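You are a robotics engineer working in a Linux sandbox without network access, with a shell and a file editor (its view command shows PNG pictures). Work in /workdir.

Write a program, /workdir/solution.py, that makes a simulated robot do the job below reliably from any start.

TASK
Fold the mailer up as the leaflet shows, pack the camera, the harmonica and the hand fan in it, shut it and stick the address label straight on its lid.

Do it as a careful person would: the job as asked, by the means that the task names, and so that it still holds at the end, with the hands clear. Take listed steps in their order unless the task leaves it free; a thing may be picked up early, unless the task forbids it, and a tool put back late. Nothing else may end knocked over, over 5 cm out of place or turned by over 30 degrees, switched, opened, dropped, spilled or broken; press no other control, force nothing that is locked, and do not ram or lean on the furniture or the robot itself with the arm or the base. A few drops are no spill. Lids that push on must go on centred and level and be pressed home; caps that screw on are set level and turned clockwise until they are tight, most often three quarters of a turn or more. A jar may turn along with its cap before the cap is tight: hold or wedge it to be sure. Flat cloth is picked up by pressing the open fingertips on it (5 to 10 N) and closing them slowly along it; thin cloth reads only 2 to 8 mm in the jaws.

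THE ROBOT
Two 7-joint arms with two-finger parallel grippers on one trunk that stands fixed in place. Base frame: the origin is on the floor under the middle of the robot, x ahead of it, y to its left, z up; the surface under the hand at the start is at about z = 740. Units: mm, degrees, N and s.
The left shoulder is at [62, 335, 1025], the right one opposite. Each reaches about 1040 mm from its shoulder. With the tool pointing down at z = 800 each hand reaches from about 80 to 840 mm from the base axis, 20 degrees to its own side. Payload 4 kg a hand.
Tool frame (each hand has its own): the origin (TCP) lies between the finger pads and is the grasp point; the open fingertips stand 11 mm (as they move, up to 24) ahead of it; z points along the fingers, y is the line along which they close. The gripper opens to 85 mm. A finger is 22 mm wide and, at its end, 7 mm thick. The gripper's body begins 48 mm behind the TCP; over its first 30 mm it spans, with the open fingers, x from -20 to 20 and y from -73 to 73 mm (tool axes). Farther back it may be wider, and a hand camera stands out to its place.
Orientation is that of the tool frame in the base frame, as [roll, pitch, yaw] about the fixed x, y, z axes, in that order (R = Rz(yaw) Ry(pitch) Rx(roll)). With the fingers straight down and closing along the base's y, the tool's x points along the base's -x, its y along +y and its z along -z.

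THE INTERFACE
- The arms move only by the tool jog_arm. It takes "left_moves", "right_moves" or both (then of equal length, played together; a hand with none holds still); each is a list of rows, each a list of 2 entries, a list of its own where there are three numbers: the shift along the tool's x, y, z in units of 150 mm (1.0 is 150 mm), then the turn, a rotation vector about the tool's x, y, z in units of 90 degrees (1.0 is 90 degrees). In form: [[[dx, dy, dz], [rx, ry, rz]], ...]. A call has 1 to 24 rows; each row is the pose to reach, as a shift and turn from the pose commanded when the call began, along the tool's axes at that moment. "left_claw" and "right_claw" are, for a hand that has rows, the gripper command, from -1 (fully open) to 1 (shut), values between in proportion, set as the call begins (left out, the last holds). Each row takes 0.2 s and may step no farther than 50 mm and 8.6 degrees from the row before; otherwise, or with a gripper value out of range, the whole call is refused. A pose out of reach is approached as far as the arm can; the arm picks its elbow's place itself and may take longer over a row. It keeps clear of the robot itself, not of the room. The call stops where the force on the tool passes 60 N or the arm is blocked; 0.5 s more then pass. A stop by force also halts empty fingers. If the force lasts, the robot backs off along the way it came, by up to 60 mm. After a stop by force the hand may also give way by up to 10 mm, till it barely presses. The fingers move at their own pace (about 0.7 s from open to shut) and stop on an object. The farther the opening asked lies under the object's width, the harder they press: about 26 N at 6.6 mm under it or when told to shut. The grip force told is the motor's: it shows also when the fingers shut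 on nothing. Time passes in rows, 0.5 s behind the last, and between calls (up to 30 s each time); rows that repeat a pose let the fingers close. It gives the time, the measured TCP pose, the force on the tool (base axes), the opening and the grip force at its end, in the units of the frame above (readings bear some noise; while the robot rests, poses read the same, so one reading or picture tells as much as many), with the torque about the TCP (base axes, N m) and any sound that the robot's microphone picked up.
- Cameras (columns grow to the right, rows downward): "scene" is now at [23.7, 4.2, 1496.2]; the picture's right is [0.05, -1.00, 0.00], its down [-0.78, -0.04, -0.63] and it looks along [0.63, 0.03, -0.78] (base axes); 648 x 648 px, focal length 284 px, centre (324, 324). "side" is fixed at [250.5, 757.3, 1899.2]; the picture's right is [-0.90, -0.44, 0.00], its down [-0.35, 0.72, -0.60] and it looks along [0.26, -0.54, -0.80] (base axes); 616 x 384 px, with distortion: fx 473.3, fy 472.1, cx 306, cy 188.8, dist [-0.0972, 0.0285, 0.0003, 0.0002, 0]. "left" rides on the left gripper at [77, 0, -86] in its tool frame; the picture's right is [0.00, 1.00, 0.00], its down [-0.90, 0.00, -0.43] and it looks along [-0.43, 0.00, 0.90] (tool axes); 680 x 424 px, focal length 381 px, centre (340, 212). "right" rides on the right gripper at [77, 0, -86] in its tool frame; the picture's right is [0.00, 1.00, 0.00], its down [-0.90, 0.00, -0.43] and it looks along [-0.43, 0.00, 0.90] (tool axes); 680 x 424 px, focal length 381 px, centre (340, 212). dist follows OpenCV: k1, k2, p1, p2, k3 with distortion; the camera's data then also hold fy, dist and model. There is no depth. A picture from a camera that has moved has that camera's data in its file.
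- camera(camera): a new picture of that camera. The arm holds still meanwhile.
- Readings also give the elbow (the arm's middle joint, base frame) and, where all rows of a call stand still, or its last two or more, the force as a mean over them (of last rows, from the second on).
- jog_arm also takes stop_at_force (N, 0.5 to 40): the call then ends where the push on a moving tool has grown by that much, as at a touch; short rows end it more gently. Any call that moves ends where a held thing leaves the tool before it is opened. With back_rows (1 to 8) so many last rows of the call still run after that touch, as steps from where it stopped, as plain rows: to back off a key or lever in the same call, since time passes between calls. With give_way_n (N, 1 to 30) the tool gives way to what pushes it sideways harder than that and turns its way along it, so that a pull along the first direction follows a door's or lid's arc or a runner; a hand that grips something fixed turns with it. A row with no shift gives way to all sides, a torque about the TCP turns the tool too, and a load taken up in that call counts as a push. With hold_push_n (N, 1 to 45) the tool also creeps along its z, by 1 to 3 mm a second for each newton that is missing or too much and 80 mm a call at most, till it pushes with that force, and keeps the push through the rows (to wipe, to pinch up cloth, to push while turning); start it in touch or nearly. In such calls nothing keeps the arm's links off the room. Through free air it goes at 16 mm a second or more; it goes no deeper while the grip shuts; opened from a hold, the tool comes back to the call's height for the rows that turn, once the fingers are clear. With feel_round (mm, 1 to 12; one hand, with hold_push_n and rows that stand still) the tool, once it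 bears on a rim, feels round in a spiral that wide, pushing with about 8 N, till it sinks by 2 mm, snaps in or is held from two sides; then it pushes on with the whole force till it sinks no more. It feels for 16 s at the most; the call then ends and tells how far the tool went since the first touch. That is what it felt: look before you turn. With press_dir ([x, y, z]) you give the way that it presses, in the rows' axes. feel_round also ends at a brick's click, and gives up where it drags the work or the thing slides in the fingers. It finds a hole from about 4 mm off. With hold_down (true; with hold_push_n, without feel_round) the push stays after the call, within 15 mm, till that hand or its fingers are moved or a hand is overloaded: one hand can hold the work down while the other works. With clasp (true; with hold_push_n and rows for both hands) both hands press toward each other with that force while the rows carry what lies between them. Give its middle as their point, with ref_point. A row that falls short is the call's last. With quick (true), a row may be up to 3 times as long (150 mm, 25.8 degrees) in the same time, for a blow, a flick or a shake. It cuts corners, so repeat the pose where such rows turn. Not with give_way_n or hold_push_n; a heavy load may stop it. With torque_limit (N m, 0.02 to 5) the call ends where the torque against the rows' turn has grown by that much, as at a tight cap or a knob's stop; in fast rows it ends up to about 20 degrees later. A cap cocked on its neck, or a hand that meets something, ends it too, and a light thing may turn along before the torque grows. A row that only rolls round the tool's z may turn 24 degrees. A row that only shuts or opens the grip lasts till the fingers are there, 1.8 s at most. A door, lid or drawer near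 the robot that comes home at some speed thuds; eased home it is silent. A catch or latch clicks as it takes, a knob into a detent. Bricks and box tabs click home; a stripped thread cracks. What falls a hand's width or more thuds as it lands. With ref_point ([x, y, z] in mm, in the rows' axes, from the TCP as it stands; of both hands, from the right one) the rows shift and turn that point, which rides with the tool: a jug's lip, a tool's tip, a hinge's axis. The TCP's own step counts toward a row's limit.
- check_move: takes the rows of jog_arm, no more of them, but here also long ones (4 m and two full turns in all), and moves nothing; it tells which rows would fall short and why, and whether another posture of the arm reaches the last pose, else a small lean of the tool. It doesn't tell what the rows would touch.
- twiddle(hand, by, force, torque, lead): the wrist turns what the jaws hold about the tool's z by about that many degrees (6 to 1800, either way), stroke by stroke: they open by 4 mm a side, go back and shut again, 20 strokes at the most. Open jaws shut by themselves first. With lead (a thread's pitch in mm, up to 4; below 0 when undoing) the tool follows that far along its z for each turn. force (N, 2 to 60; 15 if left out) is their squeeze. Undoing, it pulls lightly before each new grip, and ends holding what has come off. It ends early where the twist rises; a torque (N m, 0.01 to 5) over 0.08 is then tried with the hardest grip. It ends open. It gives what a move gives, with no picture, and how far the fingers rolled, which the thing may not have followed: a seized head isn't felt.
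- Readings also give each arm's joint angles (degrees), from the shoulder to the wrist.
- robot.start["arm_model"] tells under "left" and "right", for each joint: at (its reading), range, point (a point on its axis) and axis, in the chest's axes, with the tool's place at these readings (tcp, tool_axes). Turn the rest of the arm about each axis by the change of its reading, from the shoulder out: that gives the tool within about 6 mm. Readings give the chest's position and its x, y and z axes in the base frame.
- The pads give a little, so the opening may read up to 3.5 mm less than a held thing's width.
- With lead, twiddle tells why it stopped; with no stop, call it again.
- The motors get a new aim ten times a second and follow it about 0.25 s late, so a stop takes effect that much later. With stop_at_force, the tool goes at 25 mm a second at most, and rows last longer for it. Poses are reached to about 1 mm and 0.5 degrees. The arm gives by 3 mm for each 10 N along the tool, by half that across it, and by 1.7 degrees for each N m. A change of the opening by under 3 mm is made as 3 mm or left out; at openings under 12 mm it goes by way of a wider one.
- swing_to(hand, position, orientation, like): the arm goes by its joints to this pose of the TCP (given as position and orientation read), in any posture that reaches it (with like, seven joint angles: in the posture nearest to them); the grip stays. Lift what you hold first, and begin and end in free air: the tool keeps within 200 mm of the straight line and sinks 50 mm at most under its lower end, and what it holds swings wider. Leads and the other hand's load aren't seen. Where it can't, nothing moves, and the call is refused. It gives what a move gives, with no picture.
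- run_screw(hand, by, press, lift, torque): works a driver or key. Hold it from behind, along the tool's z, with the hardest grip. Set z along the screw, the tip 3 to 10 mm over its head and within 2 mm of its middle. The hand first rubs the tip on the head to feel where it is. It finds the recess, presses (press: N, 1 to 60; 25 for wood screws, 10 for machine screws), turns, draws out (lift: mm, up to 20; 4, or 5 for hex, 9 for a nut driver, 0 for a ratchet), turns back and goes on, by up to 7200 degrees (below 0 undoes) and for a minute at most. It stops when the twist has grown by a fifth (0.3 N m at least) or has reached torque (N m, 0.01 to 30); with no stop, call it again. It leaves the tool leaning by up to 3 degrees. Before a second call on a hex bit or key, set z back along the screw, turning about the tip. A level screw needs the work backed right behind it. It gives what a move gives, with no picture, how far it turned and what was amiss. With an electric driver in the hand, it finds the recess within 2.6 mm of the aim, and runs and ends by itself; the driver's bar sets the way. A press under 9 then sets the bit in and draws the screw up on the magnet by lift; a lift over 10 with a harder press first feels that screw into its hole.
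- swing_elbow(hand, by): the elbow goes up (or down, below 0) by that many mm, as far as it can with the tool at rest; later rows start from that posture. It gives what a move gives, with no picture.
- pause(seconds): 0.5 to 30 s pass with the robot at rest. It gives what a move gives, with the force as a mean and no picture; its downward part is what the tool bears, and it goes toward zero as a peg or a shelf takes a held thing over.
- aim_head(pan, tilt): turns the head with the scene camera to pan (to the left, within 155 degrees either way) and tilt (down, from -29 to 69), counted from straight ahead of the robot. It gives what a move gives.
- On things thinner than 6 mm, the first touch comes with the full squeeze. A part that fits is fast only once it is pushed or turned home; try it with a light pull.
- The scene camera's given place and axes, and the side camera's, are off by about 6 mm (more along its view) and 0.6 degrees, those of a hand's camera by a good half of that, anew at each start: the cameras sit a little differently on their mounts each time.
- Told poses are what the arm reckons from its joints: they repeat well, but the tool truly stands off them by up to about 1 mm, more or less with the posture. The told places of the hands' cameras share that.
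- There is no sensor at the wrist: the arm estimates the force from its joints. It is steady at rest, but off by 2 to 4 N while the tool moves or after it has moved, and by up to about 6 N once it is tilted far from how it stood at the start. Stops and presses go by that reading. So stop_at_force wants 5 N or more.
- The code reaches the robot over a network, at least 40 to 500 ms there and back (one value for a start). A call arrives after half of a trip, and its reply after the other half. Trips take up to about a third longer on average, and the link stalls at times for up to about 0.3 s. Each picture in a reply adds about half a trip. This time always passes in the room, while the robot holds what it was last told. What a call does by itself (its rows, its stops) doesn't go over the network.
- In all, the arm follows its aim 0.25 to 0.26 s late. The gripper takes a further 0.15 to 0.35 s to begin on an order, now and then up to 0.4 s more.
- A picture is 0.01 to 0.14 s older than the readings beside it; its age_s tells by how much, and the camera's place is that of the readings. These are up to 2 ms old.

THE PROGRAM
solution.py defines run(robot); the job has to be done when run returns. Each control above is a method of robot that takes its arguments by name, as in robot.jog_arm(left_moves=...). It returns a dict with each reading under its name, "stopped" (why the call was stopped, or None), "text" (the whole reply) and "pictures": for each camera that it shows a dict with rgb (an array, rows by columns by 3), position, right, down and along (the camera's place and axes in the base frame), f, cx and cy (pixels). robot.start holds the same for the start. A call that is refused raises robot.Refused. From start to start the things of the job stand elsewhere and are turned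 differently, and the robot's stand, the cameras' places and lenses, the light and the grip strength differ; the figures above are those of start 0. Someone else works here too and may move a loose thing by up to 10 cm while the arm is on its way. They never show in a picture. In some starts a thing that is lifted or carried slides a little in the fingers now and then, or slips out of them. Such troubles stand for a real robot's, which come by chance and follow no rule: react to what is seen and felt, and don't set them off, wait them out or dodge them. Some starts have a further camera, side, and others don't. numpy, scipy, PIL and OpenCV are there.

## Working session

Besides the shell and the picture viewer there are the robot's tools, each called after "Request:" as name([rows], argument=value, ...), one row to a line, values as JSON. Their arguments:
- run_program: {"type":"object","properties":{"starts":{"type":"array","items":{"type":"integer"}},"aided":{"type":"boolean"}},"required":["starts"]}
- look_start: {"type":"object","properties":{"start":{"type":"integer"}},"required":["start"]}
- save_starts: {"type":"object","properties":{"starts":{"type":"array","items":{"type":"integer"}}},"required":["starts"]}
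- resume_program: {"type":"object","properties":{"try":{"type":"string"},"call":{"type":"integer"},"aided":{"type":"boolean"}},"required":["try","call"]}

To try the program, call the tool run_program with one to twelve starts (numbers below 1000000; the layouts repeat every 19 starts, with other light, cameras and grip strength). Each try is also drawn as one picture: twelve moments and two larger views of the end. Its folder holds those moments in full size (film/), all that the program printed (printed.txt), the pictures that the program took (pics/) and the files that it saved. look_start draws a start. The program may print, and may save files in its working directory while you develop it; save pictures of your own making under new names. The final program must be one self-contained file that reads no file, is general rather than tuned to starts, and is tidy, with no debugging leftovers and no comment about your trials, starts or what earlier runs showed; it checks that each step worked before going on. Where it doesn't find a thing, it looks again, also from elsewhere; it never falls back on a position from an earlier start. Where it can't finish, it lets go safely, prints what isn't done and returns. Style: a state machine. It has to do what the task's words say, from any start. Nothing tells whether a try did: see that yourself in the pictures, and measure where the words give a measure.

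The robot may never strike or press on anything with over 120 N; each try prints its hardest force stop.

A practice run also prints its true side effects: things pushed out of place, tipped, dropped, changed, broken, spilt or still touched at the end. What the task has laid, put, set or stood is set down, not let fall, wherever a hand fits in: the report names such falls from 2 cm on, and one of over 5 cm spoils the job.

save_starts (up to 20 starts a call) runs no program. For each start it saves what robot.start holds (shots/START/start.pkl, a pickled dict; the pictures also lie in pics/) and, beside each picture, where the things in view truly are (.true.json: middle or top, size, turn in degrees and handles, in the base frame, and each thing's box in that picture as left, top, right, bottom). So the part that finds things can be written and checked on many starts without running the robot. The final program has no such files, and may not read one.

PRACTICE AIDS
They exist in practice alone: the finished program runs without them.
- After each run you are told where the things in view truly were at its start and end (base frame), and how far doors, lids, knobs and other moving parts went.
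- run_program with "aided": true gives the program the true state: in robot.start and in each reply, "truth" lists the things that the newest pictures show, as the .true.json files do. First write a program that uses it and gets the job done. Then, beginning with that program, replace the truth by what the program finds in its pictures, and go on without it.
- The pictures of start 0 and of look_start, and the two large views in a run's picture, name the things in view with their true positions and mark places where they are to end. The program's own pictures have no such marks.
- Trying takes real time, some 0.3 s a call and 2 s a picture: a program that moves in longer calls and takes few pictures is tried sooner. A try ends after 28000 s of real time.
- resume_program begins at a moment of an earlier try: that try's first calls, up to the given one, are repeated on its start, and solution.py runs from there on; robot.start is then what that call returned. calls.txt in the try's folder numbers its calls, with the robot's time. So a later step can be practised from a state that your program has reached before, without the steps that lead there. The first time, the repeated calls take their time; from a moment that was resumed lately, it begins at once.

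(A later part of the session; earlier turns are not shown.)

Request:
run_program(starts=[1029,2017,2015,2016,2018,2024,2027,2029])

```text
start 1029: the program ran to its end; ended at 879 s after 415 calls; force stops 0; side effects: none; picture: runs/131_start1029/film.png
truly, at the start (base frame, mm): mailer middle [524.0, -70.0, 741.0], turned -113.0 degrees; camera middle [361.0, -322.0, 750.0], turned 7.0 degrees; mailer inside top [528.0, -72.0, 743.0], turned -113.0 degrees; harmonica middle [659.0, -388.0, 749.0], turned 107.0 degrees; hand fan middle [545.0, -408.0, 748.0], turned -126.0 degrees; address label middle [560.0, 243.0, 815.0], turned -72.0 degrees; mailer front wall middle [434.0, -32.0, 741.0], turned to 0.0 degrees (shut 90.0, open 0.0); mailer left front ear middle [486.0, 86.0, 741.0], turned to -0.0 degrees (shut 90.0, open 0.0); mailer right front ear middle [384.0, -150.0, 741.0], turned to -0.0 degrees (shut 90.0, open 0.0); mailer left outer wall middle [579.0, 56.0, 741.0], turned to 0.0 degrees (shut 90.0, open 0.0); mailer right inner wall middle [440.0, -266.0, 741.0], turned to 0.0 degrees (shut 90.0, open 0.0); mailer left wall top middle [594.0, 91.0, 741.0], turned to 0.0 degrees (shut 90.0, open 0.0); mailer right outer wall middle [469.0, -197.0, 741.0], turned to 0.0 degrees (shut 90.0, open 0.0); mailer left inner wall middle [609.0, 125.0, 741.0], turned to 0.0 degrees (shut 90.0, open 0.0); mailer right wall top middle [454.0, -232.0, 741.0], turned to 0.0 degrees (shut 90.0, open 0.0); mailer right back ear middle [562.0, -227.0, 741.0], turned to 0.0 degrees (shut 90.0, open 0.0)
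truly, at the end (base frame, mm): mailer middle [464.0, 10.0, 741.0], turned -91.0 degrees; camera middle [465.0, 36.0, 753.0], turned 179.0 degrees; mailer inside top [468.0, 10.0, 743.0], turned -91.0 degrees; harmonica middle [467.0, -24.0, 752.0], turned 179.0 degrees; hand fan middle [453.0, 10.0, 771.0], turned -90.0 degrees; address label middle [468.0, 9.0, 810.0], turned -90.0 degrees; mailer right wall top middle [462.0, -90.0, 811.0], turned to 89.5 degrees (shut 90.0, open 0.0); mailer left wall top middle [465.0, 110.0, 811.0], turned to 89.2 degrees (shut 90.0, open 0.0); mailer right outer wall middle [462.0, -94.0, 776.0], turned to 89.6 degrees (shut 90.0, open 0.0); mailer right lid wing middle [463.0, -80.0, 782.0], turned to 95.8 degrees (shut 90.0, open 0.0); mailer left outer wall middle [465.0, 113.0, 776.0], turned to 89.6 degrees (shut 90.0, open 0.0); mailer right front ear middle [426.0, -90.0, 775.0], turned to 89.6 degrees (shut 90.0, open 0.0); mailer left lid wing middle [466.0, 100.0, 782.0], turned to 93.0 degrees (shut 90.0, open 0.0); mailer right inner wall middle [462.0, -87.0, 777.0], turned to 89.9 degrees (shut 90.0, open 0.0); mailer left front ear middle [430.0, 110.0, 775.0], turned to 89.6 degrees (shut 90.0, open 0.0); mailer left inner wall middle [465.0, 106.0, 777.0], turned to 90.2 degrees (shut 90.0, open 0.0)
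truly, parts that move: mailer front wall turns from 90 (shut) to 0 (open) degrees: 0 at the start, 0 to 161.6 on the way, 89.4 at the end; mailer left front ear turns from 90 (shut) to 0 (open) degrees: -0 at the start, -78.8 to 170.3 on the way, 89.6 at the end; mailer right front ear turns from 90 (shut) to 0 (open) degrees: -0 at the start, -78.8 to 167.6 on the way, 89.6 at the end; mailer left outer wall turns from 90 (shut) to 0 (open) degrees: 0 at the start, 0 to 90.4 on the way, 89.6 at the end; mailer right inner wall turns from 90 (shut) to 0 (open) degrees: 0 at the start, -0.2 to 109.7 on the way, 89.9 at the end; mailer left wall top turns from 90 (shut) to 0 (open) degrees: 0 at the start, -1.3 to 98.7 on the way, 89.2 at the end; mailer right outer wall turns from 90 (shut) to 0 (open) degrees: 0 at the start, 0 to 90.4 on the way, 89.6 at the end; mailer left inner wall turns from 90 (shut) to 0 (open) degrees: 0 at the start, 0 to 108 on the way, 90.2 at the end
  #395 [464 11 -1.0] Rwing=96
  #412 [464 12 -1.0] Rwing=96
FAILS []

start 2017: the program ran to its end; ended at 788 s after 411 calls; force stops 0; side effects: none; picture: runs/131_start2017/film.png
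truly, at the start (base frame, mm): mailer middle [524.0, -70.0, 741.0], turned -113.0 degrees; camera middle [361.0, -322.0, 750.0], turned 7.0 degrees; mailer inside top [528.0, -72.0, 743.0], turned -113.0 degrees; harmonica middle [659.0, -388.0, 749.0], turned 107.0 degrees; hand fan middle [545.0, -408.0, 748.0], turned -126.0 degrees; address label middle [560.0, 243.0, 815.0], turned -72.0 degrees; mailer front wall middle [434.0, -32.0, 741.0], turned to 0.0 degrees (shut 90.0, open 0.0); mailer left front ear middle [486.0, 86.0, 741.0], turned to -0.0 degrees (shut 90.0, open 0.0); mailer right inner wall middle [440.0, -266.0, 741.0], turned to 0.0 degrees (shut 90.0, open 0.0); mailer right front ear middle [384.0, -150.0, 741.0], turned to -0.0 degrees (shut 90.0, open 0.0); mailer right wall top middle [454.0, -232.0, 741.0], turned to 0.0 degrees (shut 90.0, open 0.0); mailer right back ear middle [562.0, -227.0, 741.0], turned to 0.0 degrees (shut 90.0, open 0.0); mailer left outer wall middle [579.0, 56.0, 741.0], turned to 0.0 degrees (shut 90.0, open 0.0); mailer right lid wing middle [657.0, -257.0, 741.0], turned to 0.0 degrees (shut 90.0, open 0.0); mailer right outer wall middle [469.0, -197.0, 741.0], turned to 0.0 degrees (shut 90.0, open 0.0); mailer left wall top middle [594.0, 91.0, 741.0], turned to 0.0 degrees (shut 90.0, open 0.0)
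truly, at the end (base frame, mm): mailer middle [465.0, 9.0, 741.0], turned -91.0 degrees; camera middle [469.0, 33.0, 753.0], turned 179.0 degrees; mailer inside top [469.0, 9.0, 743.0], turned -91.0 degrees; harmonica middle [469.0, -28.0, 752.0], turned -180.0 degrees; hand fan middle [457.0, 8.0, 771.0], turned -91.0 degrees; address label middle [469.0, 9.0, 810.0], turned -91.0 degrees; mailer left wall top middle [466.0, 109.0, 810.0], turned to 92.9 degrees (shut 90.0, open 0.0); mailer right wall top middle [464.0, -91.0, 811.0], turned to 89.1 degrees (shut 90.0, open 0.0); mailer left outer wall middle [466.0, 112.0, 776.0], turned to 89.6 degrees (shut 90.0, open 0.0); mailer left lid wing middle [467.0, 99.0, 782.0], turned to 94.5 degrees (shut 90.0, open 0.0); mailer right outer wall middle [464.0, -95.0, 776.0], turned to 89.6 degrees (shut 90.0, open 0.0); mailer right lid wing middle [465.0, -81.0, 782.0], turned to 94.7 degrees (shut 90.0, open 0.0); mailer left front ear middle [431.0, 109.0, 775.0], turned to 89.6 degrees (shut 90.0, open 0.0); mailer left inner wall middle [466.0, 105.0, 776.0], turned to 86.5 degrees (shut 90.0, open 0.0); mailer right front ear middle [429.0, -91.0, 775.0], turned to 89.6 degrees (shut 90.0, open 0.0); mailer right inner wall middle [464.0, -88.0, 777.0], turned to 90.4 degrees (shut 90.0, open 0.0)
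truly, parts that move: mailer front wall turns from 90 (shut) to 0 (open) degrees: 0 at the start, 0 to 161.6 on the way, 89.4 at the end; mailer left front ear turns from 90 (shut) to 0 (open) degrees: -0 at the start, -78.8 to 169.2 on the way, 89.6 at the end; mailer right inner wall turns from 90 (shut) to 0 (open) degrees: 0 at the start, -0.2 to 103 on the way, 90.4 at the end; mailer right front ear turns from 90 (shut) to 0 (open) degrees: -0 at the start, -78.8 to 168.5 on the way, 89.6 at the end; mailer right wall top turns from 90 (shut) to 0 (open) degrees: 0 at the start, -0.2 to 99 on the way, 89.1 at the end; mailer right back ear turns from 90 (shut) to 0 (open) degrees: 0 at the start, -2 to 90 on the way, 89.6 at the end; mailer left outer wall turns from 90 (shut) to 0 (open) degrees: 0 at the start, 0 to 90.4 on the way, 89.6 at the end; mailer right lid wing turns from 90 (shut) to 0 (open) degrees: 0 at the start, 0 to 169 on the way, 94.7 at the end
  #391 [467 8 -0.5] Lwing=95 Rwing=94
  #408 [467 8 -0.5] lid=85 Lwing=95 Rwing=94
FAILS []

start 2015: the program ran to its end; ended at 789 s after 396 calls; force stops 0; side effects: none; picture: runs/131_start2015/film.png
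truly, at the start (base frame, mm): mailer middle [404.0, -94.0, 741.0], turned -72.0 degrees; camera middle [464.0, -458.0, 750.0], turned 7.0 degrees; mailer inside top [408.0, -93.0, 743.0], turned -72.0 degrees; harmonica middle [351.0, -401.0, 749.0], turned -138.0 degrees; hand fan middle [656.0, -388.0, 748.0], turned -165.0 degrees; address label middle [597.0, 216.0, 815.0], turned -79.0 degrees; mailer lid middle [591.0, -35.0, 741.0], turned to -0.0 degrees (shut 90.0, open 0.0); mailer back wall middle [498.0, -64.0, 741.0], turned to -0.0 degrees (shut 90.0, open 0.0); mailer left lid wing middle [555.0, 78.0, 741.0], turned to 0.0 degrees (shut 90.0, open 0.0); mailer left back ear middle [458.0, 58.0, 741.0], turned to 0.0 degrees (shut 90.0, open 0.0); mailer tuck flap middle [679.0, -6.0, 741.0], turned to -0.0 degrees (shut 90.0, open 0.0); mailer right lid wing middle [627.0, -147.0, 741.0], turned to 0.0 degrees (shut 90.0, open 0.0); mailer right back ear middle [536.0, -187.0, 741.0], turned to 0.0 degrees (shut 90.0, open 0.0); mailer left outer wall middle [362.0, 37.0, 741.0], turned to 0.0 degrees (shut 90.0, open 0.0); label feeder middle [634.0, 224.0, 777.0], turned -79.0 degrees; mailer left wall top middle [351.0, 73.0, 741.0], turned to 0.0 degrees (shut 90.0, open 0.0)
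truly, at the end (base frame, mm): mailer middle [465.0, 13.0, 741.0], turned -89.0 degrees; camera middle [466.0, 37.0, 753.0], turned -179.0 degrees; mailer inside top [469.0, 13.0, 743.0], turned -89.0 degrees; harmonica middle [467.0, -24.0, 752.0], turned 2.0 degrees; hand fan middle [453.0, 10.0, 771.0], turned -87.0 degrees; address label middle [462.0, 14.0, 810.0], turned -88.0 degrees; mailer left wall top middle [463.0, 113.0, 810.0], turned to 90.4 degrees (shut 90.0, open 0.0); mailer right wall top middle [467.0, -87.0, 811.0], turned to 88.4 degrees (shut 90.0, open 0.0); mailer left outer wall middle [463.0, 116.0, 776.0], turned to 89.6 degrees (shut 90.0, open 0.0); mailer left lid wing middle [464.0, 103.0, 782.0], turned to 93.6 degrees (shut 90.0, open 0.0); mailer right outer wall middle [467.0, -91.0, 776.0], turned to 89.6 degrees (shut 90.0, open 0.0); mailer right lid wing middle [468.0, -78.0, 782.0], turned to 92.5 degrees (shut 90.0, open 0.0); mailer right front ear middle [431.0, -88.0, 775.0], turned to 89.6 degrees (shut 90.0, open 0.0); mailer left front ear middle [427.0, 112.0, 775.0], turned to 89.6 degrees (shut 90.0, open 0.0); mailer left inner wall middle [463.0, 109.0, 776.0], turned to 89.0 degrees (shut 90.0, open 0.0); mailer right inner wall middle [467.0, -84.0, 777.0], turned to 91.0 degrees (shut 90.0, open 0.0)
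truly, parts that move: mailer lid turns from 90 (shut) to 0 (open) degrees: -0 at the start, -16.9 to 91.5 on the way, 91.5 at the end; mailer back wall turns from 90 (shut) to 0 (open) degrees: -0 at the start, -0 to 91.1 on the way, 90.6 at the end; mailer left lid wing turns from 90 (shut) to 0 (open) degrees: 0 at the start, 0 to 167.5 on the way, 93.6 at the end; mailer left back ear turns from 90 (shut) to 0 (open) degrees: 0 at the start, -2.8 to 90 on the way, 89.6 at the end; mailer tuck flap turns from 90 (shut) to 0 (open) degrees: -0 at the start, -1 to 112 on the way, 88.1 at the end; mailer right lid wing turns from 90 (shut) to 0 (open) degrees: 0 at the start, 0 to 164.9 on the way, 92.5 at the end; mailer right back ear turns from 90 (shut) to 0 (open) degrees: 0 at the start, -2.8 to 90 on the way, 89.6 at the end; mailer left outer wall turns from 90 (shut) to 0 (open) degrees: 0 at the start, 0 to 90.4 on the way, 89.6 at the end
  #376 [465 11 1.4] 
  #393 [465 11 1.4] 
FAILS []

start 2016: the program ran to its end; ended at 1208 s after 614 calls; force stops 0; side effects: none; picture: runs/131_start2016/film.png
truly, at the start (base frame, mm): mailer middle [373.0, -15.0, 741.0], turned -89.0 degrees; camera middle [422.0, -415.0, 750.0], turned -77.0 degrees; mailer inside top [377.0, -15.0, 743.0], turned -89.0 degrees; harmonica middle [704.0, -291.0, 749.0], turned 48.0 degrees; hand fan middle [559.0, -345.0, 748.0], turned -129.0 degrees; address label middle [595.0, 304.0, 815.0], turned -86.0 degrees; mailer left back ear middle [467.0, 116.0, 741.0], turned to 0.0 degrees (shut 90.0, open 0.0); mailer left outer wall middle [370.0, 123.0, 741.0], turned to 0.0 degrees (shut 90.0, open 0.0); mailer back wall middle [471.0, -13.0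, 741.0], turned to -0.0 degrees (shut 90.0, open 0.0); mailer left wall top middle [369.0, 161.0, 741.0], turned to 0.0 degrees (shut 90.0, open 0.0); mailer left lid wing middle [566.0, 107.0, 741.0], turned to 0.0 degrees (shut 90.0, open 0.0); mailer left inner wall middle [368.0, 198.0, 741.0], turned to 0.0 degrees (shut 90.0, open 0.0); mailer lid middle [568.0, -11.0, 741.0], turned to -0.0 degrees (shut 90.0, open 0.0); mailer right inner wall middle [377.0, -228.0, 741.0], turned to 0.0 degrees (shut 90.0, open 0.0); mailer left front ear middle [273.0, 111.0, 741.0], turned to -0.0 degrees (shut 90.0, open 0.0); mailer right wall top middle [376.0, -191.0, 741.0], turned to 0.0 degrees (shut 90.0, open 0.0)
truly, at the end (base frame, mm): mailer middle [461.0, 9.0, 741.0], turned -90.0 degrees; camera middle [466.0, 36.0, 753.0], turned 0.0 degrees; mailer inside top [465.0, 9.0, 743.0], turned -90.0 degrees; harmonica middle [465.0, -24.0, 752.0], turned 180.0 degrees; hand fan middle [441.0, -135.0, 793.0], turned -91.0 degrees; address label middle [595.0, 304.0, 815.0], turned -86.0 degrees; mailer right lid wing middle [539.0, -108.0, 872.0], turned to 5.1 degrees (shut 90.0, open 0.0); mailer left lid wing middle [541.0, 127.0, 872.0], turned to 0.8 degrees (shut 90.0, open 0.0); mailer tuck flap middle [564.0, 9.0, 962.0], turned to -0.3 degrees (shut 90.0, open 0.0); mailer left wall top middle [461.0, 110.0, 811.0], turned to 89.5 degrees (shut 90.0, open 0.0); mailer right wall top middle [461.0, -91.0, 811.0], turned to 89.9 degrees (shut 90.0, open 0.0); mailer left outer wall middle [461.0, 113.0, 776.0], turned to 89.6 degrees (shut 90.0, open 0.0); mailer right outer wall middle [461.0, -94.0, 776.0], turned to 89.6 degrees (shut 90.0, open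 0.0); mailer left front ear middle [426.0, 110.0, 775.0], turned to 89.6 degrees (shut 90.0, open 0.0); mailer right front ear middle [426.0, -91.0, 775.0], turned to 89.6 degrees (shut 90.0, open 0.0); mailer left inner wall middle [461.0, 106.0, 777.0], turned to 89.9 degrees (shut 90.0, open 0.0)
truly, parts that move: mailer left back ear turns from 90 (shut) to 0 (open) degrees: 0 at the start, -3.5 to 90 on the way, 89.6 at the end; mailer left outer wall turns from 90 (shut) to 0 (open) degrees: 0 at the start, 0 to 90.4 on the way, 89.6 at the end; mailer back wall turns from 90 (shut) to 0 (open) degrees: -0 at the start, -0 to 89.3 on the way, 89.3 at the end; mailer left wall top turns from 90 (shut) to 0 (open) degrees: 0 at the start, -1.4 to 98.7 on the way, 89.5 at the end; mailer left lid wing turns from 90 (shut) to 0 (open) degrees: 0 at the start, 0 to 1.1 on the way, 0.8 at the end; mailer left inner wall turns from 90 (shut) to 0 (open) degrees: 0 at the start, 0 to 109.7 on the way, 89.9 at the end; mailer lid turns from 90 (shut) to 0 (open) degrees: -0 at the start, -16.7 to 5.4 on the way, -13.3 at the end; mailer right inner wall turns from 90 (shut) to 0 (open) degrees: 0 at the start, 0 to 106.9 on the way, 89.6 at the end
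  #614 [462 10 -0.0] lid=-14 flap=-33
Stopped because the hand fan was not found. Not done: pack the hand fan, fold the right wing, fold the left wing, fold the tuck fl
FAILS ['pack the hand fan: stopped in row 5 (right hand): the held thing left the tool; the comma', 'drag 437 -177 by [  0. -67.]', 'pack the hand fan: the hand fan was not found', 'drag 437 -177 by [  0. -67.]', 'pack the hand fan: the hand fan was not found', 'drag 437 -177 by [  0. -67.]', 'pack the hand fan: the hand fan was not found', 'drag 437 -177 by [  0. -67.]', 'pack the hand fan: the hand fan was not found', 'drag 436 -177 by [ -0. -67.]', 'pack the hand fan: the hand fan was not found']

start 2018: the program ran to its end; ended at 850 s after 451 calls; force stops 0; side effects: none; picture: runs/131_start2018/film.png
truly, at the start (base frame, mm): mailer middle [546.0, -128.0, 741.0], turned -42.0 degrees; camera middle [398.0, -498.0, 750.0], turned -142.0 degrees; mailer inside top [548.0, -125.0, 743.0], turned -42.0 degrees; harmonica middle [504.0, -377.0, 749.0], turned -69.0 degrees; hand fan middle [638.0, -416.0, 748.0], turned 122.0 degrees; address label middle [385.0, 234.0, 815.0], turned -102.0 degrees; mailer left inner wall middle [386.0, 14.0, 741.0], turned to 0.0 degrees (shut 90.0, open 0.0); mailer left wall top middle [414.0, -11.0, 741.0], turned to 0.0 degrees (shut 90.0, open 0.0); mailer left outer wall middle [443.0, -36.0, 741.0], turned to 0.0 degrees (shut 90.0, open 0.0); mailer left front ear middle [385.0, -115.0, 741.0], turned to -0.0 degrees (shut 90.0, open 0.0); mailer left back ear middle [514.0, 31.0, 741.0], turned to 0.0 degrees (shut 90.0, open 0.0); label feeder middle [422.0, 226.0, 777.0], turned -102.0 degrees; mailer right front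 ear middle [577.0, -286.0, 741.0], turned to -0.0 degrees (shut 90.0, open 0.0); mailer front wall middle [480.0, -201.0, 741.0], turned to 0.0 degrees (shut 90.0, open 0.0); mailer left lid wing middle [588.0, 97.0, 741.0], turned to 0.0 degrees (shut 90.0, open 0.0); mailer back wall middle [611.0, -54.0, 741.0], turned to -0.0 degrees (shut 90.0, open 0.0)
truly, at the end (base frame, mm): mailer middle [467.0, 7.0, 741.0], turned -91.0 degrees; camera middle [468.0, 33.0, 753.0], turned 0.0 degrees; mailer inside top [471.0, 7.0, 743.0], turned -91.0 degrees; harmonica middle [468.0, -29.0, 752.0], turned -1.0 degrees; hand fan middle [453.0, 10.0, 771.0], turned 91.0 degrees; address label middle [470.0, 7.0, 810.0], turned -91.0 degrees; label feeder middle [422.0, 226.0, 777.0], turned -102.0 degrees; mailer left wall top middle [468.0, 107.0, 810.0], turned to 91.8 degrees (shut 90.0, open 0.0); mailer right wall top middle [465.0, -93.0, 810.0], turned to 90.8 degrees (shut 90.0, open 0.0); mailer left outer wall middle [468.0, 110.0, 776.0], turned to 89.6 degrees (shut 90.0, open 0.0); mailer left lid wing middle [469.0, 98.0, 782.0], turned to 92.4 degrees (shut 90.0, open 0.0); mailer right outer wall middle [465.0, -97.0, 776.0], turned to 89.6 degrees (shut 90.0, open 0.0); mailer right lid wing middle [466.0, -84.0, 782.0], turned to 92.0 degrees (shut 90.0, open 0.0); mailer left front ear middle [433.0, 107.0, 775.0], turned to 89.6 degrees (shut 90.0, open 0.0); mailer right front ear middle [430.0, -93.0, 775.0], turned to 89.6 degrees (shut 90.0, open 0.0); mailer left inner wall middle [468.0, 103.0, 776.0], turned to 87.6 degrees (shut 90.0, open 0.0)
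truly, parts that move: mailer left inner wall turns from 90 (shut) to 0 (open) degrees: 0 at the start, 0 to 107 on the way, 87.6 at the end; mailer left wall top turns from 90 (shut) to 0 (open) degrees: 0 at the start, -0.9 to 98.7 on the way, 91.8 at the end; mailer left outer wall turns from 90 (shut) to 0 (open) degrees: 0 at the start, 0 to 90.4 on the way, 89.6 at the end; mailer left front ear turns from 90 (shut) to 0 (open) degrees: -0 at the start, -78.5 to 169.4 on the way, 89.6 at the end; mailer left back ear turns from 90 (shut) to 0 (open) degrees: 0 at the start, -2.1 to 90 on the way, 89.6 at the end; mailer right front ear turns from 90 (shut) to 0 (open) degrees: -0 at the start, -78.5 to 168.4 on the way, 89.6 at the end; mailer front wall turns from 90 (shut) to 0 (open) degrees: 0 at the start, 0 to 161.4 on the way, 89.4 at the end; mailer left lid wing turns from 90 (shut) to 0 (open) degrees: 0 at the start, 0 to 165.2 on the way, 92.4 at the end
  #431 [466 7 -0.6] lid=85
  #448 [466 7 -0.6] lid=85
FAILS ['make room: stopped in row 4 (right hand): the held thing left the tool; the comma']

start 2024: the program ran to its end; ended at 775 s after 414 calls; force stops 0; side effects: none; picture: runs/131_start2024/film.png
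truly, at the start (base frame, mm): mailer middle [477.0, 24.0, 741.0], turned -111.0 degrees; camera middle [802.0, -273.0, 750.0], turned -94.0 degrees; mailer inside top [481.0, 23.0, 743.0], turned -111.0 degrees; harmonica middle [650.0, -218.0, 749.0], turned -143.0 degrees; hand fan middle [525.0, -373.0, 748.0], turned 104.0 degrees; address label middle [414.0, 405.0, 815.0], turned -68.0 degrees; mailer left wall top middle [539.0, 189.0, 741.0], turned to 0.0 degrees (shut 90.0, open 0.0); mailer left outer wall middle [525.0, 154.0, 741.0], turned to 0.0 degrees (shut 90.0, open 0.0); mailer left inner wall middle [552.0, 224.0, 741.0], turned to 0.0 degrees (shut 90.0, open 0.0); mailer left front ear middle [431.0, 179.0, 741.0], turned to -0.0 degrees (shut 90.0, open 0.0); mailer left back ear middle [613.0, 111.0, 741.0], turned to 0.0 degrees (shut 90.0, open 0.0); label feeder middle [449.0, 419.0, 777.0], turned -68.0 degrees; mailer front wall middle [385.0, 59.0, 741.0], turned to 0.0 degrees (shut 90.0, open 0.0); mailer right inner wall middle [402.0, -175.0, 741.0], turned to 0.0 degrees (shut 90.0, open 0.0); mailer right wall top middle [415.0, -140.0, 741.0], turned to 0.0 degrees (shut 90.0, open 0.0); mailer back wall middle [569.0, -10.0, 741.0], turned to -0.0 degrees (shut 90.0, open 0.0)
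truly, at the end (base frame, mm): mailer middle [466.0, 10.0, 741.0], turned -90.0 degrees; camera middle [468.0, 36.0, 753.0], turned 0.0 degrees; mailer inside top [470.0, 10.0, 743.0], turned -90.0 degrees; harmonica middle [469.0, -25.0, 752.0], turned -1.0 degrees; hand fan middle [453.0, 14.0, 771.0], turned 91.0 degrees; address label middle [464.0, 10.0, 810.0], turned -90.0 degrees; mailer left wall top middle [466.0, 110.0, 811.0], turned to 90.0 degrees (shut 90.0, open 0.0); mailer right wall top middle [465.0, -90.0, 810.0], turned to 90.4 degrees (shut 90.0, open 0.0); mailer left outer wall middle [466.0, 114.0, 776.0], turned to 89.6 degrees (shut 90.0, open 0.0); mailer left lid wing middle [467.0, 100.0, 782.0], turned to 94.8 degrees (shut 90.0, open 0.0); mailer right outer wall middle [465.0, -93.0, 776.0], turned to 89.6 degrees (shut 90.0, open 0.0); mailer right lid wing middle [466.0, -81.0, 782.0], turned to 92.3 degrees (shut 90.0, open 0.0); mailer left front ear middle [431.0, 111.0, 775.0], turned to 89.6 degrees (shut 90.0, open 0.0); mailer left inner wall middle [466.0, 107.0, 777.0], turned to 89.4 degrees (shut 90.0, open 0.0); mailer right front ear middle [429.0, -90.0, 775.0], turned to 89.6 degrees (shut 90.0, open 0.0); mailer right inner wall middle [465.0, -86.0, 776.0], turned to 89.0 degrees (shut 90.0, open 0.0)
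truly, parts that move: mailer left wall top turns from 90 (shut) to 0 (open) degrees: 0 at the start, -1.2 to 99.3 on the way, 90 at the end; mailer left outer wall turns from 90 (shut) to 0 (open) degrees: 0 at the start, 0 to 90.4 on the way, 89.6 at the end; mailer left inner wall turns from 90 (shut) to 0 (open) degrees: 0 at the start, 0 to 110.4 on the way, 89.4 at the end; mailer left front ear turns from 90 (shut) to 0 (open) degrees: -0 at the start, -78.5 to 170.2 on the way, 89.6 at the end; mailer left back ear turns from 90 (shut) to 0 (open) degrees: 0 at the start, -2.8 to 90 on the way, 89.6 at the end; mailer front wall turns from 90 (shut) to 0 (open) degrees: 0 at the start, 0 to 161.3 on the way, 89.4 at the end; mailer right inner wall turns from 90 (shut) to 0 (open) degrees: 0 at the start, -0.1 to 106.6 on the way, 89 at the end; mailer right wall top turns from 90 (shut) to 0 (open) degrees: 0 at the start, -0.2 to 98.8 on the way, 90.4 at the end
  #394 [466 10 -0.6] lid=86 Lwing=95
  #411 [466 10 -0.6] Lwing=95
FAILS ['drag 650 -218 by [-12. -34.]']

start 2027: the program ran to its end; ended at 860 s after 407 calls; force stops 0; side effects: none; picture: runs/131_start2027/film.png
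truly, at the start (base frame, mm): mailer middle [505.0, -29.0, 741.0], turned -90.0 degrees; camera middle [814.0, -415.0, 750.0], turned 115.0 degrees; mailer inside top [509.0, -29.0, 743.0], turned -90.0 degrees; harmonica middle [621.0, -341.0, 749.0], turned -19.0 degrees; hand fan middle [853.0, -231.0, 748.0], turned -142.0 degrees; address label middle [713.0, 365.0, 815.0], turned -94.0 degrees; mailer left inner wall middle [507.0, 184.0, 741.0], turned to 0.0 degrees (shut 90.0, open 0.0); mailer left wall top middle [506.0, 147.0, 741.0], turned to 0.0 degrees (shut 90.0, open 0.0); mailer left outer wall middle [506.0, 109.0, 741.0], turned to 0.0 degrees (shut 90.0, open 0.0); mailer left back ear middle [603.0, 99.0, 741.0], turned to 0.0 degrees (shut 90.0, open 0.0); mailer left front ear middle [409.0, 100.0, 741.0], turned to -0.0 degrees (shut 90.0, open 0.0); mailer right inner wall middle [504.0, -242.0, 741.0], turned to 0.0 degrees (shut 90.0, open 0.0); mailer right wall top middle [504.0, -205.0, 741.0], turned to 0.0 degrees (shut 90.0, open 0.0); mailer left lid wing middle [702.0, 87.0, 741.0], turned to 0.0 degrees (shut 90.0, open 0.0); mailer right outer wall middle [505.0, -167.0, 741.0], turned to 0.0 degrees (shut 90.0, open 0.0); mailer back wall middle [604.0, -30.0, 741.0], turned to -0.0 degrees (shut 90.0, open 0.0)
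truly, at the end (base frame, mm): mailer middle [483.0, 9.0, 741.0], turned -90.0 degrees; camera middle [485.0, 34.0, 753.0], turned -180.0 degrees; mailer inside top [487.0, 9.0, 743.0], turned -90.0 degrees; harmonica middle [487.0, -27.0, 752.0], turned 1.0 degrees; hand fan middle [474.0, 11.0, 771.0], turned -90.0 degrees; address label middle [482.0, 9.0, 810.0], turned -89.0 degrees; mailer left wall top middle [483.0, 110.0, 811.0], turned to 89.4 degrees (shut 90.0, open 0.0); mailer right wall top middle [484.0, -91.0, 810.0], turned to 90.4 degrees (shut 90.0, open 0.0); mailer left outer wall middle [482.0, 113.0, 776.0], turned to 89.6 degrees (shut 90.0, open 0.0); mailer left lid wing middle [484.0, 99.0, 782.0], turned to 94.2 degrees (shut 90.0, open 0.0); mailer right outer wall middle [484.0, -94.0, 776.0], turned to 89.6 degrees (shut 90.0, open 0.0); mailer right lid wing middle [484.0, -81.0, 782.0], turned to 94.6 degrees (shut 90.0, open 0.0); mailer left front ear middle [447.0, 109.0, 775.0], turned to 89.6 degrees (shut 90.0, open 0.0); mailer right front ear middle [448.0, -91.0, 775.0], turned to 89.6 degrees (shut 90.0, open 0.0); mailer left inner wall middle [483.0, 106.0, 777.0], turned to 90.0 degrees (shut 90.0, open 0.0); mailer right inner wall middle [484.0, -87.0, 776.0], turned to 89.0 degrees (shut 90.0, open 0.0)
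truly, parts that move: mailer left inner wall turns from 90 (shut) to 0 (open) degrees: 0 at the start, 0 to 108.6 on the way, 90 at the end; mailer left wall top turns from 90 (shut) to 0 (open) degrees: 0 at the start, -1.1 to 99 on the way, 89.4 at the end; mailer left outer wall turns from 90 (shut) to 0 (open) degrees: 0 at the start, 0 to 90.4 on the way, 89.6 at the end; mailer left back ear turns from 90 (shut) to 0 (open) degrees: 0 at the start, -2.4 to 90 on the way, 89.6 at the end; mailer left front ear turns from 90 (shut) to 0 (open) degrees: -0 at the start, -77.8 to 168.1 on the way, 89.6 at the end; mailer right inner wall turns from 90 (shut) to 0 (open) degrees: 0 at the start, 0 to 103.8 on the way, 89 at the end; mailer right wall top turns from 90 (shut) to 0 (open) degrees: 0 at the start, 0 to 99.2 on the way, 90.4 at the end; mailer left lid wing turns from 90 (shut) to 0 (open) degrees: 0 at the start, 0 to 167.2 on the way, 94.2 at the end
  #387 [484 9 0.5] lid=86 Lwing=95 Rwing=94
  #404 [484 9 0.5] Lwing=95 Rwing=94
FAILS []

start 2029: the program ran to its end; ended at 817 s after 397 calls; force stops 0; side effects: none; picture: runs/131_start2029/film.png
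truly, at the start (base frame, mm): mailer middle [511.0, -111.0, 741.0], turned -75.0 degrees; camera middle [534.0, -526.0, 750.0], turned 28.0 degrees; mailer inside top [515.0, -110.0, 743.0], turned -75.0 degrees; harmonica middle [771.0, -255.0, 749.0], turned -160.0 degrees; hand fan middle [818.0, -376.0, 748.0], turned -127.0 degrees; address label middle [555.0, 316.0, 815.0], turned -71.0 degrees; mailer left inner wall middle [457.0, 96.0, 741.0], turned to 0.0 degrees (shut 90.0, open 0.0); mailer left wall top middle [466.0, 60.0, 741.0], turned to 0.0 degrees (shut 90.0, open 0.0); mailer left back ear middle [572.0, 39.0, 741.0], turned to 0.0 degrees (shut 90.0, open 0.0); mailer left outer wall middle [476.0, 23.0, 741.0], turned to 0.0 degrees (shut 90.0, open 0.0); mailer left lid wing middle [671.0, 53.0, 741.0], turned to 0.0 degrees (shut 90.0, open 0.0); mailer right inner wall middle [565.0, -317.0, 741.0], turned to 0.0 degrees (shut 90.0, open 0.0); mailer right wall top middle [555.0, -281.0, 741.0], turned to 0.0 degrees (shut 90.0, open 0.0); label feeder middle [591.0, 329.0, 777.0], turned -71.0 degrees; mailer right front ear middle [449.0, -260.0, 741.0], turned to -0.0 degrees (shut 90.0, open 0.0); mailer right outer wall middle [546.0, -244.0, 741.0], turned to 0.0 degrees (shut 90.0, open 0.0)
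truly, at the end (base frame, mm): mailer middle [463.0, -5.0, 741.0], turned -89.0 degrees; camera middle [469.0, 22.0, 753.0], turned -179.0 degrees; mailer inside top [467.0, -5.0, 743.0], turned -89.0 degrees; harmonica middle [472.0, -40.0, 752.0], turned 2.0 degrees; hand fan middle [455.0, -7.0, 771.0], turned -88.0 degrees; address label middle [467.0, -6.0, 810.0], turned -90.0 degrees; mailer right wall top middle [465.0, -106.0, 810.0], turned to 92.0 degrees (shut 90.0, open 0.0); mailer left wall top middle [462.0, 95.0, 811.0], turned to 89.3 degrees (shut 90.0, open 0.0); mailer right outer wall middle [465.0, -109.0, 776.0], turned to 89.6 degrees (shut 90.0, open 0.0); mailer right lid wing middle [465.0, -95.0, 782.0], turned to 95.1 degrees (shut 90.0, open 0.0); mailer left outer wall middle [462.0, 98.0, 776.0], turned to 89.6 degrees (shut 90.0, open 0.0); mailer left lid wing middle [463.0, 85.0, 782.0], turned to 94.5 degrees (shut 90.0, open 0.0); mailer right front ear middle [429.0, -106.0, 775.0], turned to 89.6 degrees (shut 90.0, open 0.0); mailer left front ear middle [426.0, 94.0, 775.0], turned to 89.6 degrees (shut 90.0, open 0.0); mailer right inner wall middle [465.0, -102.0, 776.0], turned to 87.4 degrees (shut 90.0, open 0.0); mailer left inner wall middle [462.0, 91.0, 777.0], turned to 90.1 degrees (shut 90.0, open 0.0)
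truly, parts that move: mailer left inner wall turns from 90 (shut) to 0 (open) degrees: 0 at the start, 0 to 107.8 on the way, 90.1 at the end; mailer left wall top turns from 90 (shut) to 0 (open) degrees: 0 at the start, -1.1 to 98.8 on the way, 89.3 at the end; mailer left back ear turns from 90 (shut) to 0 (open) degrees: 0 at the start, -2.6 to 90 on the way, 89.6 at the end; mailer left outer wall turns from 90 (shut) to 0 (open) degrees: 0 at the start, 0 to 90.4 on the way, 89.6 at the end; mailer left lid wing turns from 90 (shut) to 0 (open) degrees: 0 at the start, 0 to 167.9 on the way, 94.5 at the end; mailer right inner wall turns from 90 (shut) to 0 (open) degrees: 0 at the start, 0 to 107 on the way, 87.4 at the end; mailer right wall top turns from 90 (shut) to 0 (open) degrees: 0 at the start, 0 to 99.4 on the way, 92 at the end; mailer right front ear turns from 90 (shut) to 0 (open) degrees: -0 at the start, -78.2 to 169.3 on the way, 89.6 at the end
  #377 [465 -4 1.0] lid=86 Lwing=95 Rwing=95
  #394 [465 -4 1.0] lid=86 Lwing=95 Rwing=95
FAILS []
```

```bash
cd /workdir; ls; ls runs/131_start2016 runs/131_start2016/film; wc src/*; cat runs/131_start2016/printed.txt | tail -40
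```

```text
dev
pics
runs
shots
solution.py
src
start0
tools_dump.py
v
runs/131_start2016:
calls.txt
ck_0000.pkl
ck_0014.pkl
ck_0035.pkl
ck_0061.pkl
ck_0078.pkl
ck_0094.pkl
ck_0116.pkl
ck_0127.pkl
ck_0148.pkl
ck_0183.pkl
ck_0213.pkl
ck_0233.pkl
ck_0250.pkl
ck_0267.pkl
ck_0289.pkl
ck_0354.pkl
ck_0419.pkl
ck_0484.pkl
ck_0549.pkl
film
film.png
log.jsonl
out.txt
pics
printed.txt
solution.py

runs/131_start2016/film:
00_0s.png
01_54s.png
02_130s.png
03_182s.png
04_304s.png
05_421s.png
06_549s.png
07_617s.png
08_779s.png
09_950s.png
10_1149s.png
11_1208s.png
  258  1409 10172 src/a_base.py
  145   777  6988 src/b_arms.py
  304  2151 17638 src/c_eyes.py
  253  1637 12507 src/d_poses.py
  832  4845 43214 src/e_job.py
 1792 10819 90519 total
  #614 [462 10 -0.0] lid=-14 flap=-33
Stopped because the hand fan was not found. Not done: pack the hand fan, fold the right wing, fold the left wing, fold the tuck fl
FAILS ['pack the hand fan: stopped in row 5 (right hand): the held thing left the tool; the comma', 'drag 437 -177 by [  0. -67.]', 'pack the hand fan: the hand fan was not found', 'drag 437 -177 by [  0. -67.]', 'pack the hand fan: the hand fan was not found', 'drag 437 -177 by [  0. -67.]', 'pack the hand fan: the hand fan was not found', 'drag 437 -177 by [  0. -67.]', 'pack the hand fan: the hand fan was not found', 'drag 436 -177 by [ -0. -67.]', 'pack the hand fan: the hand fan was not found']
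```

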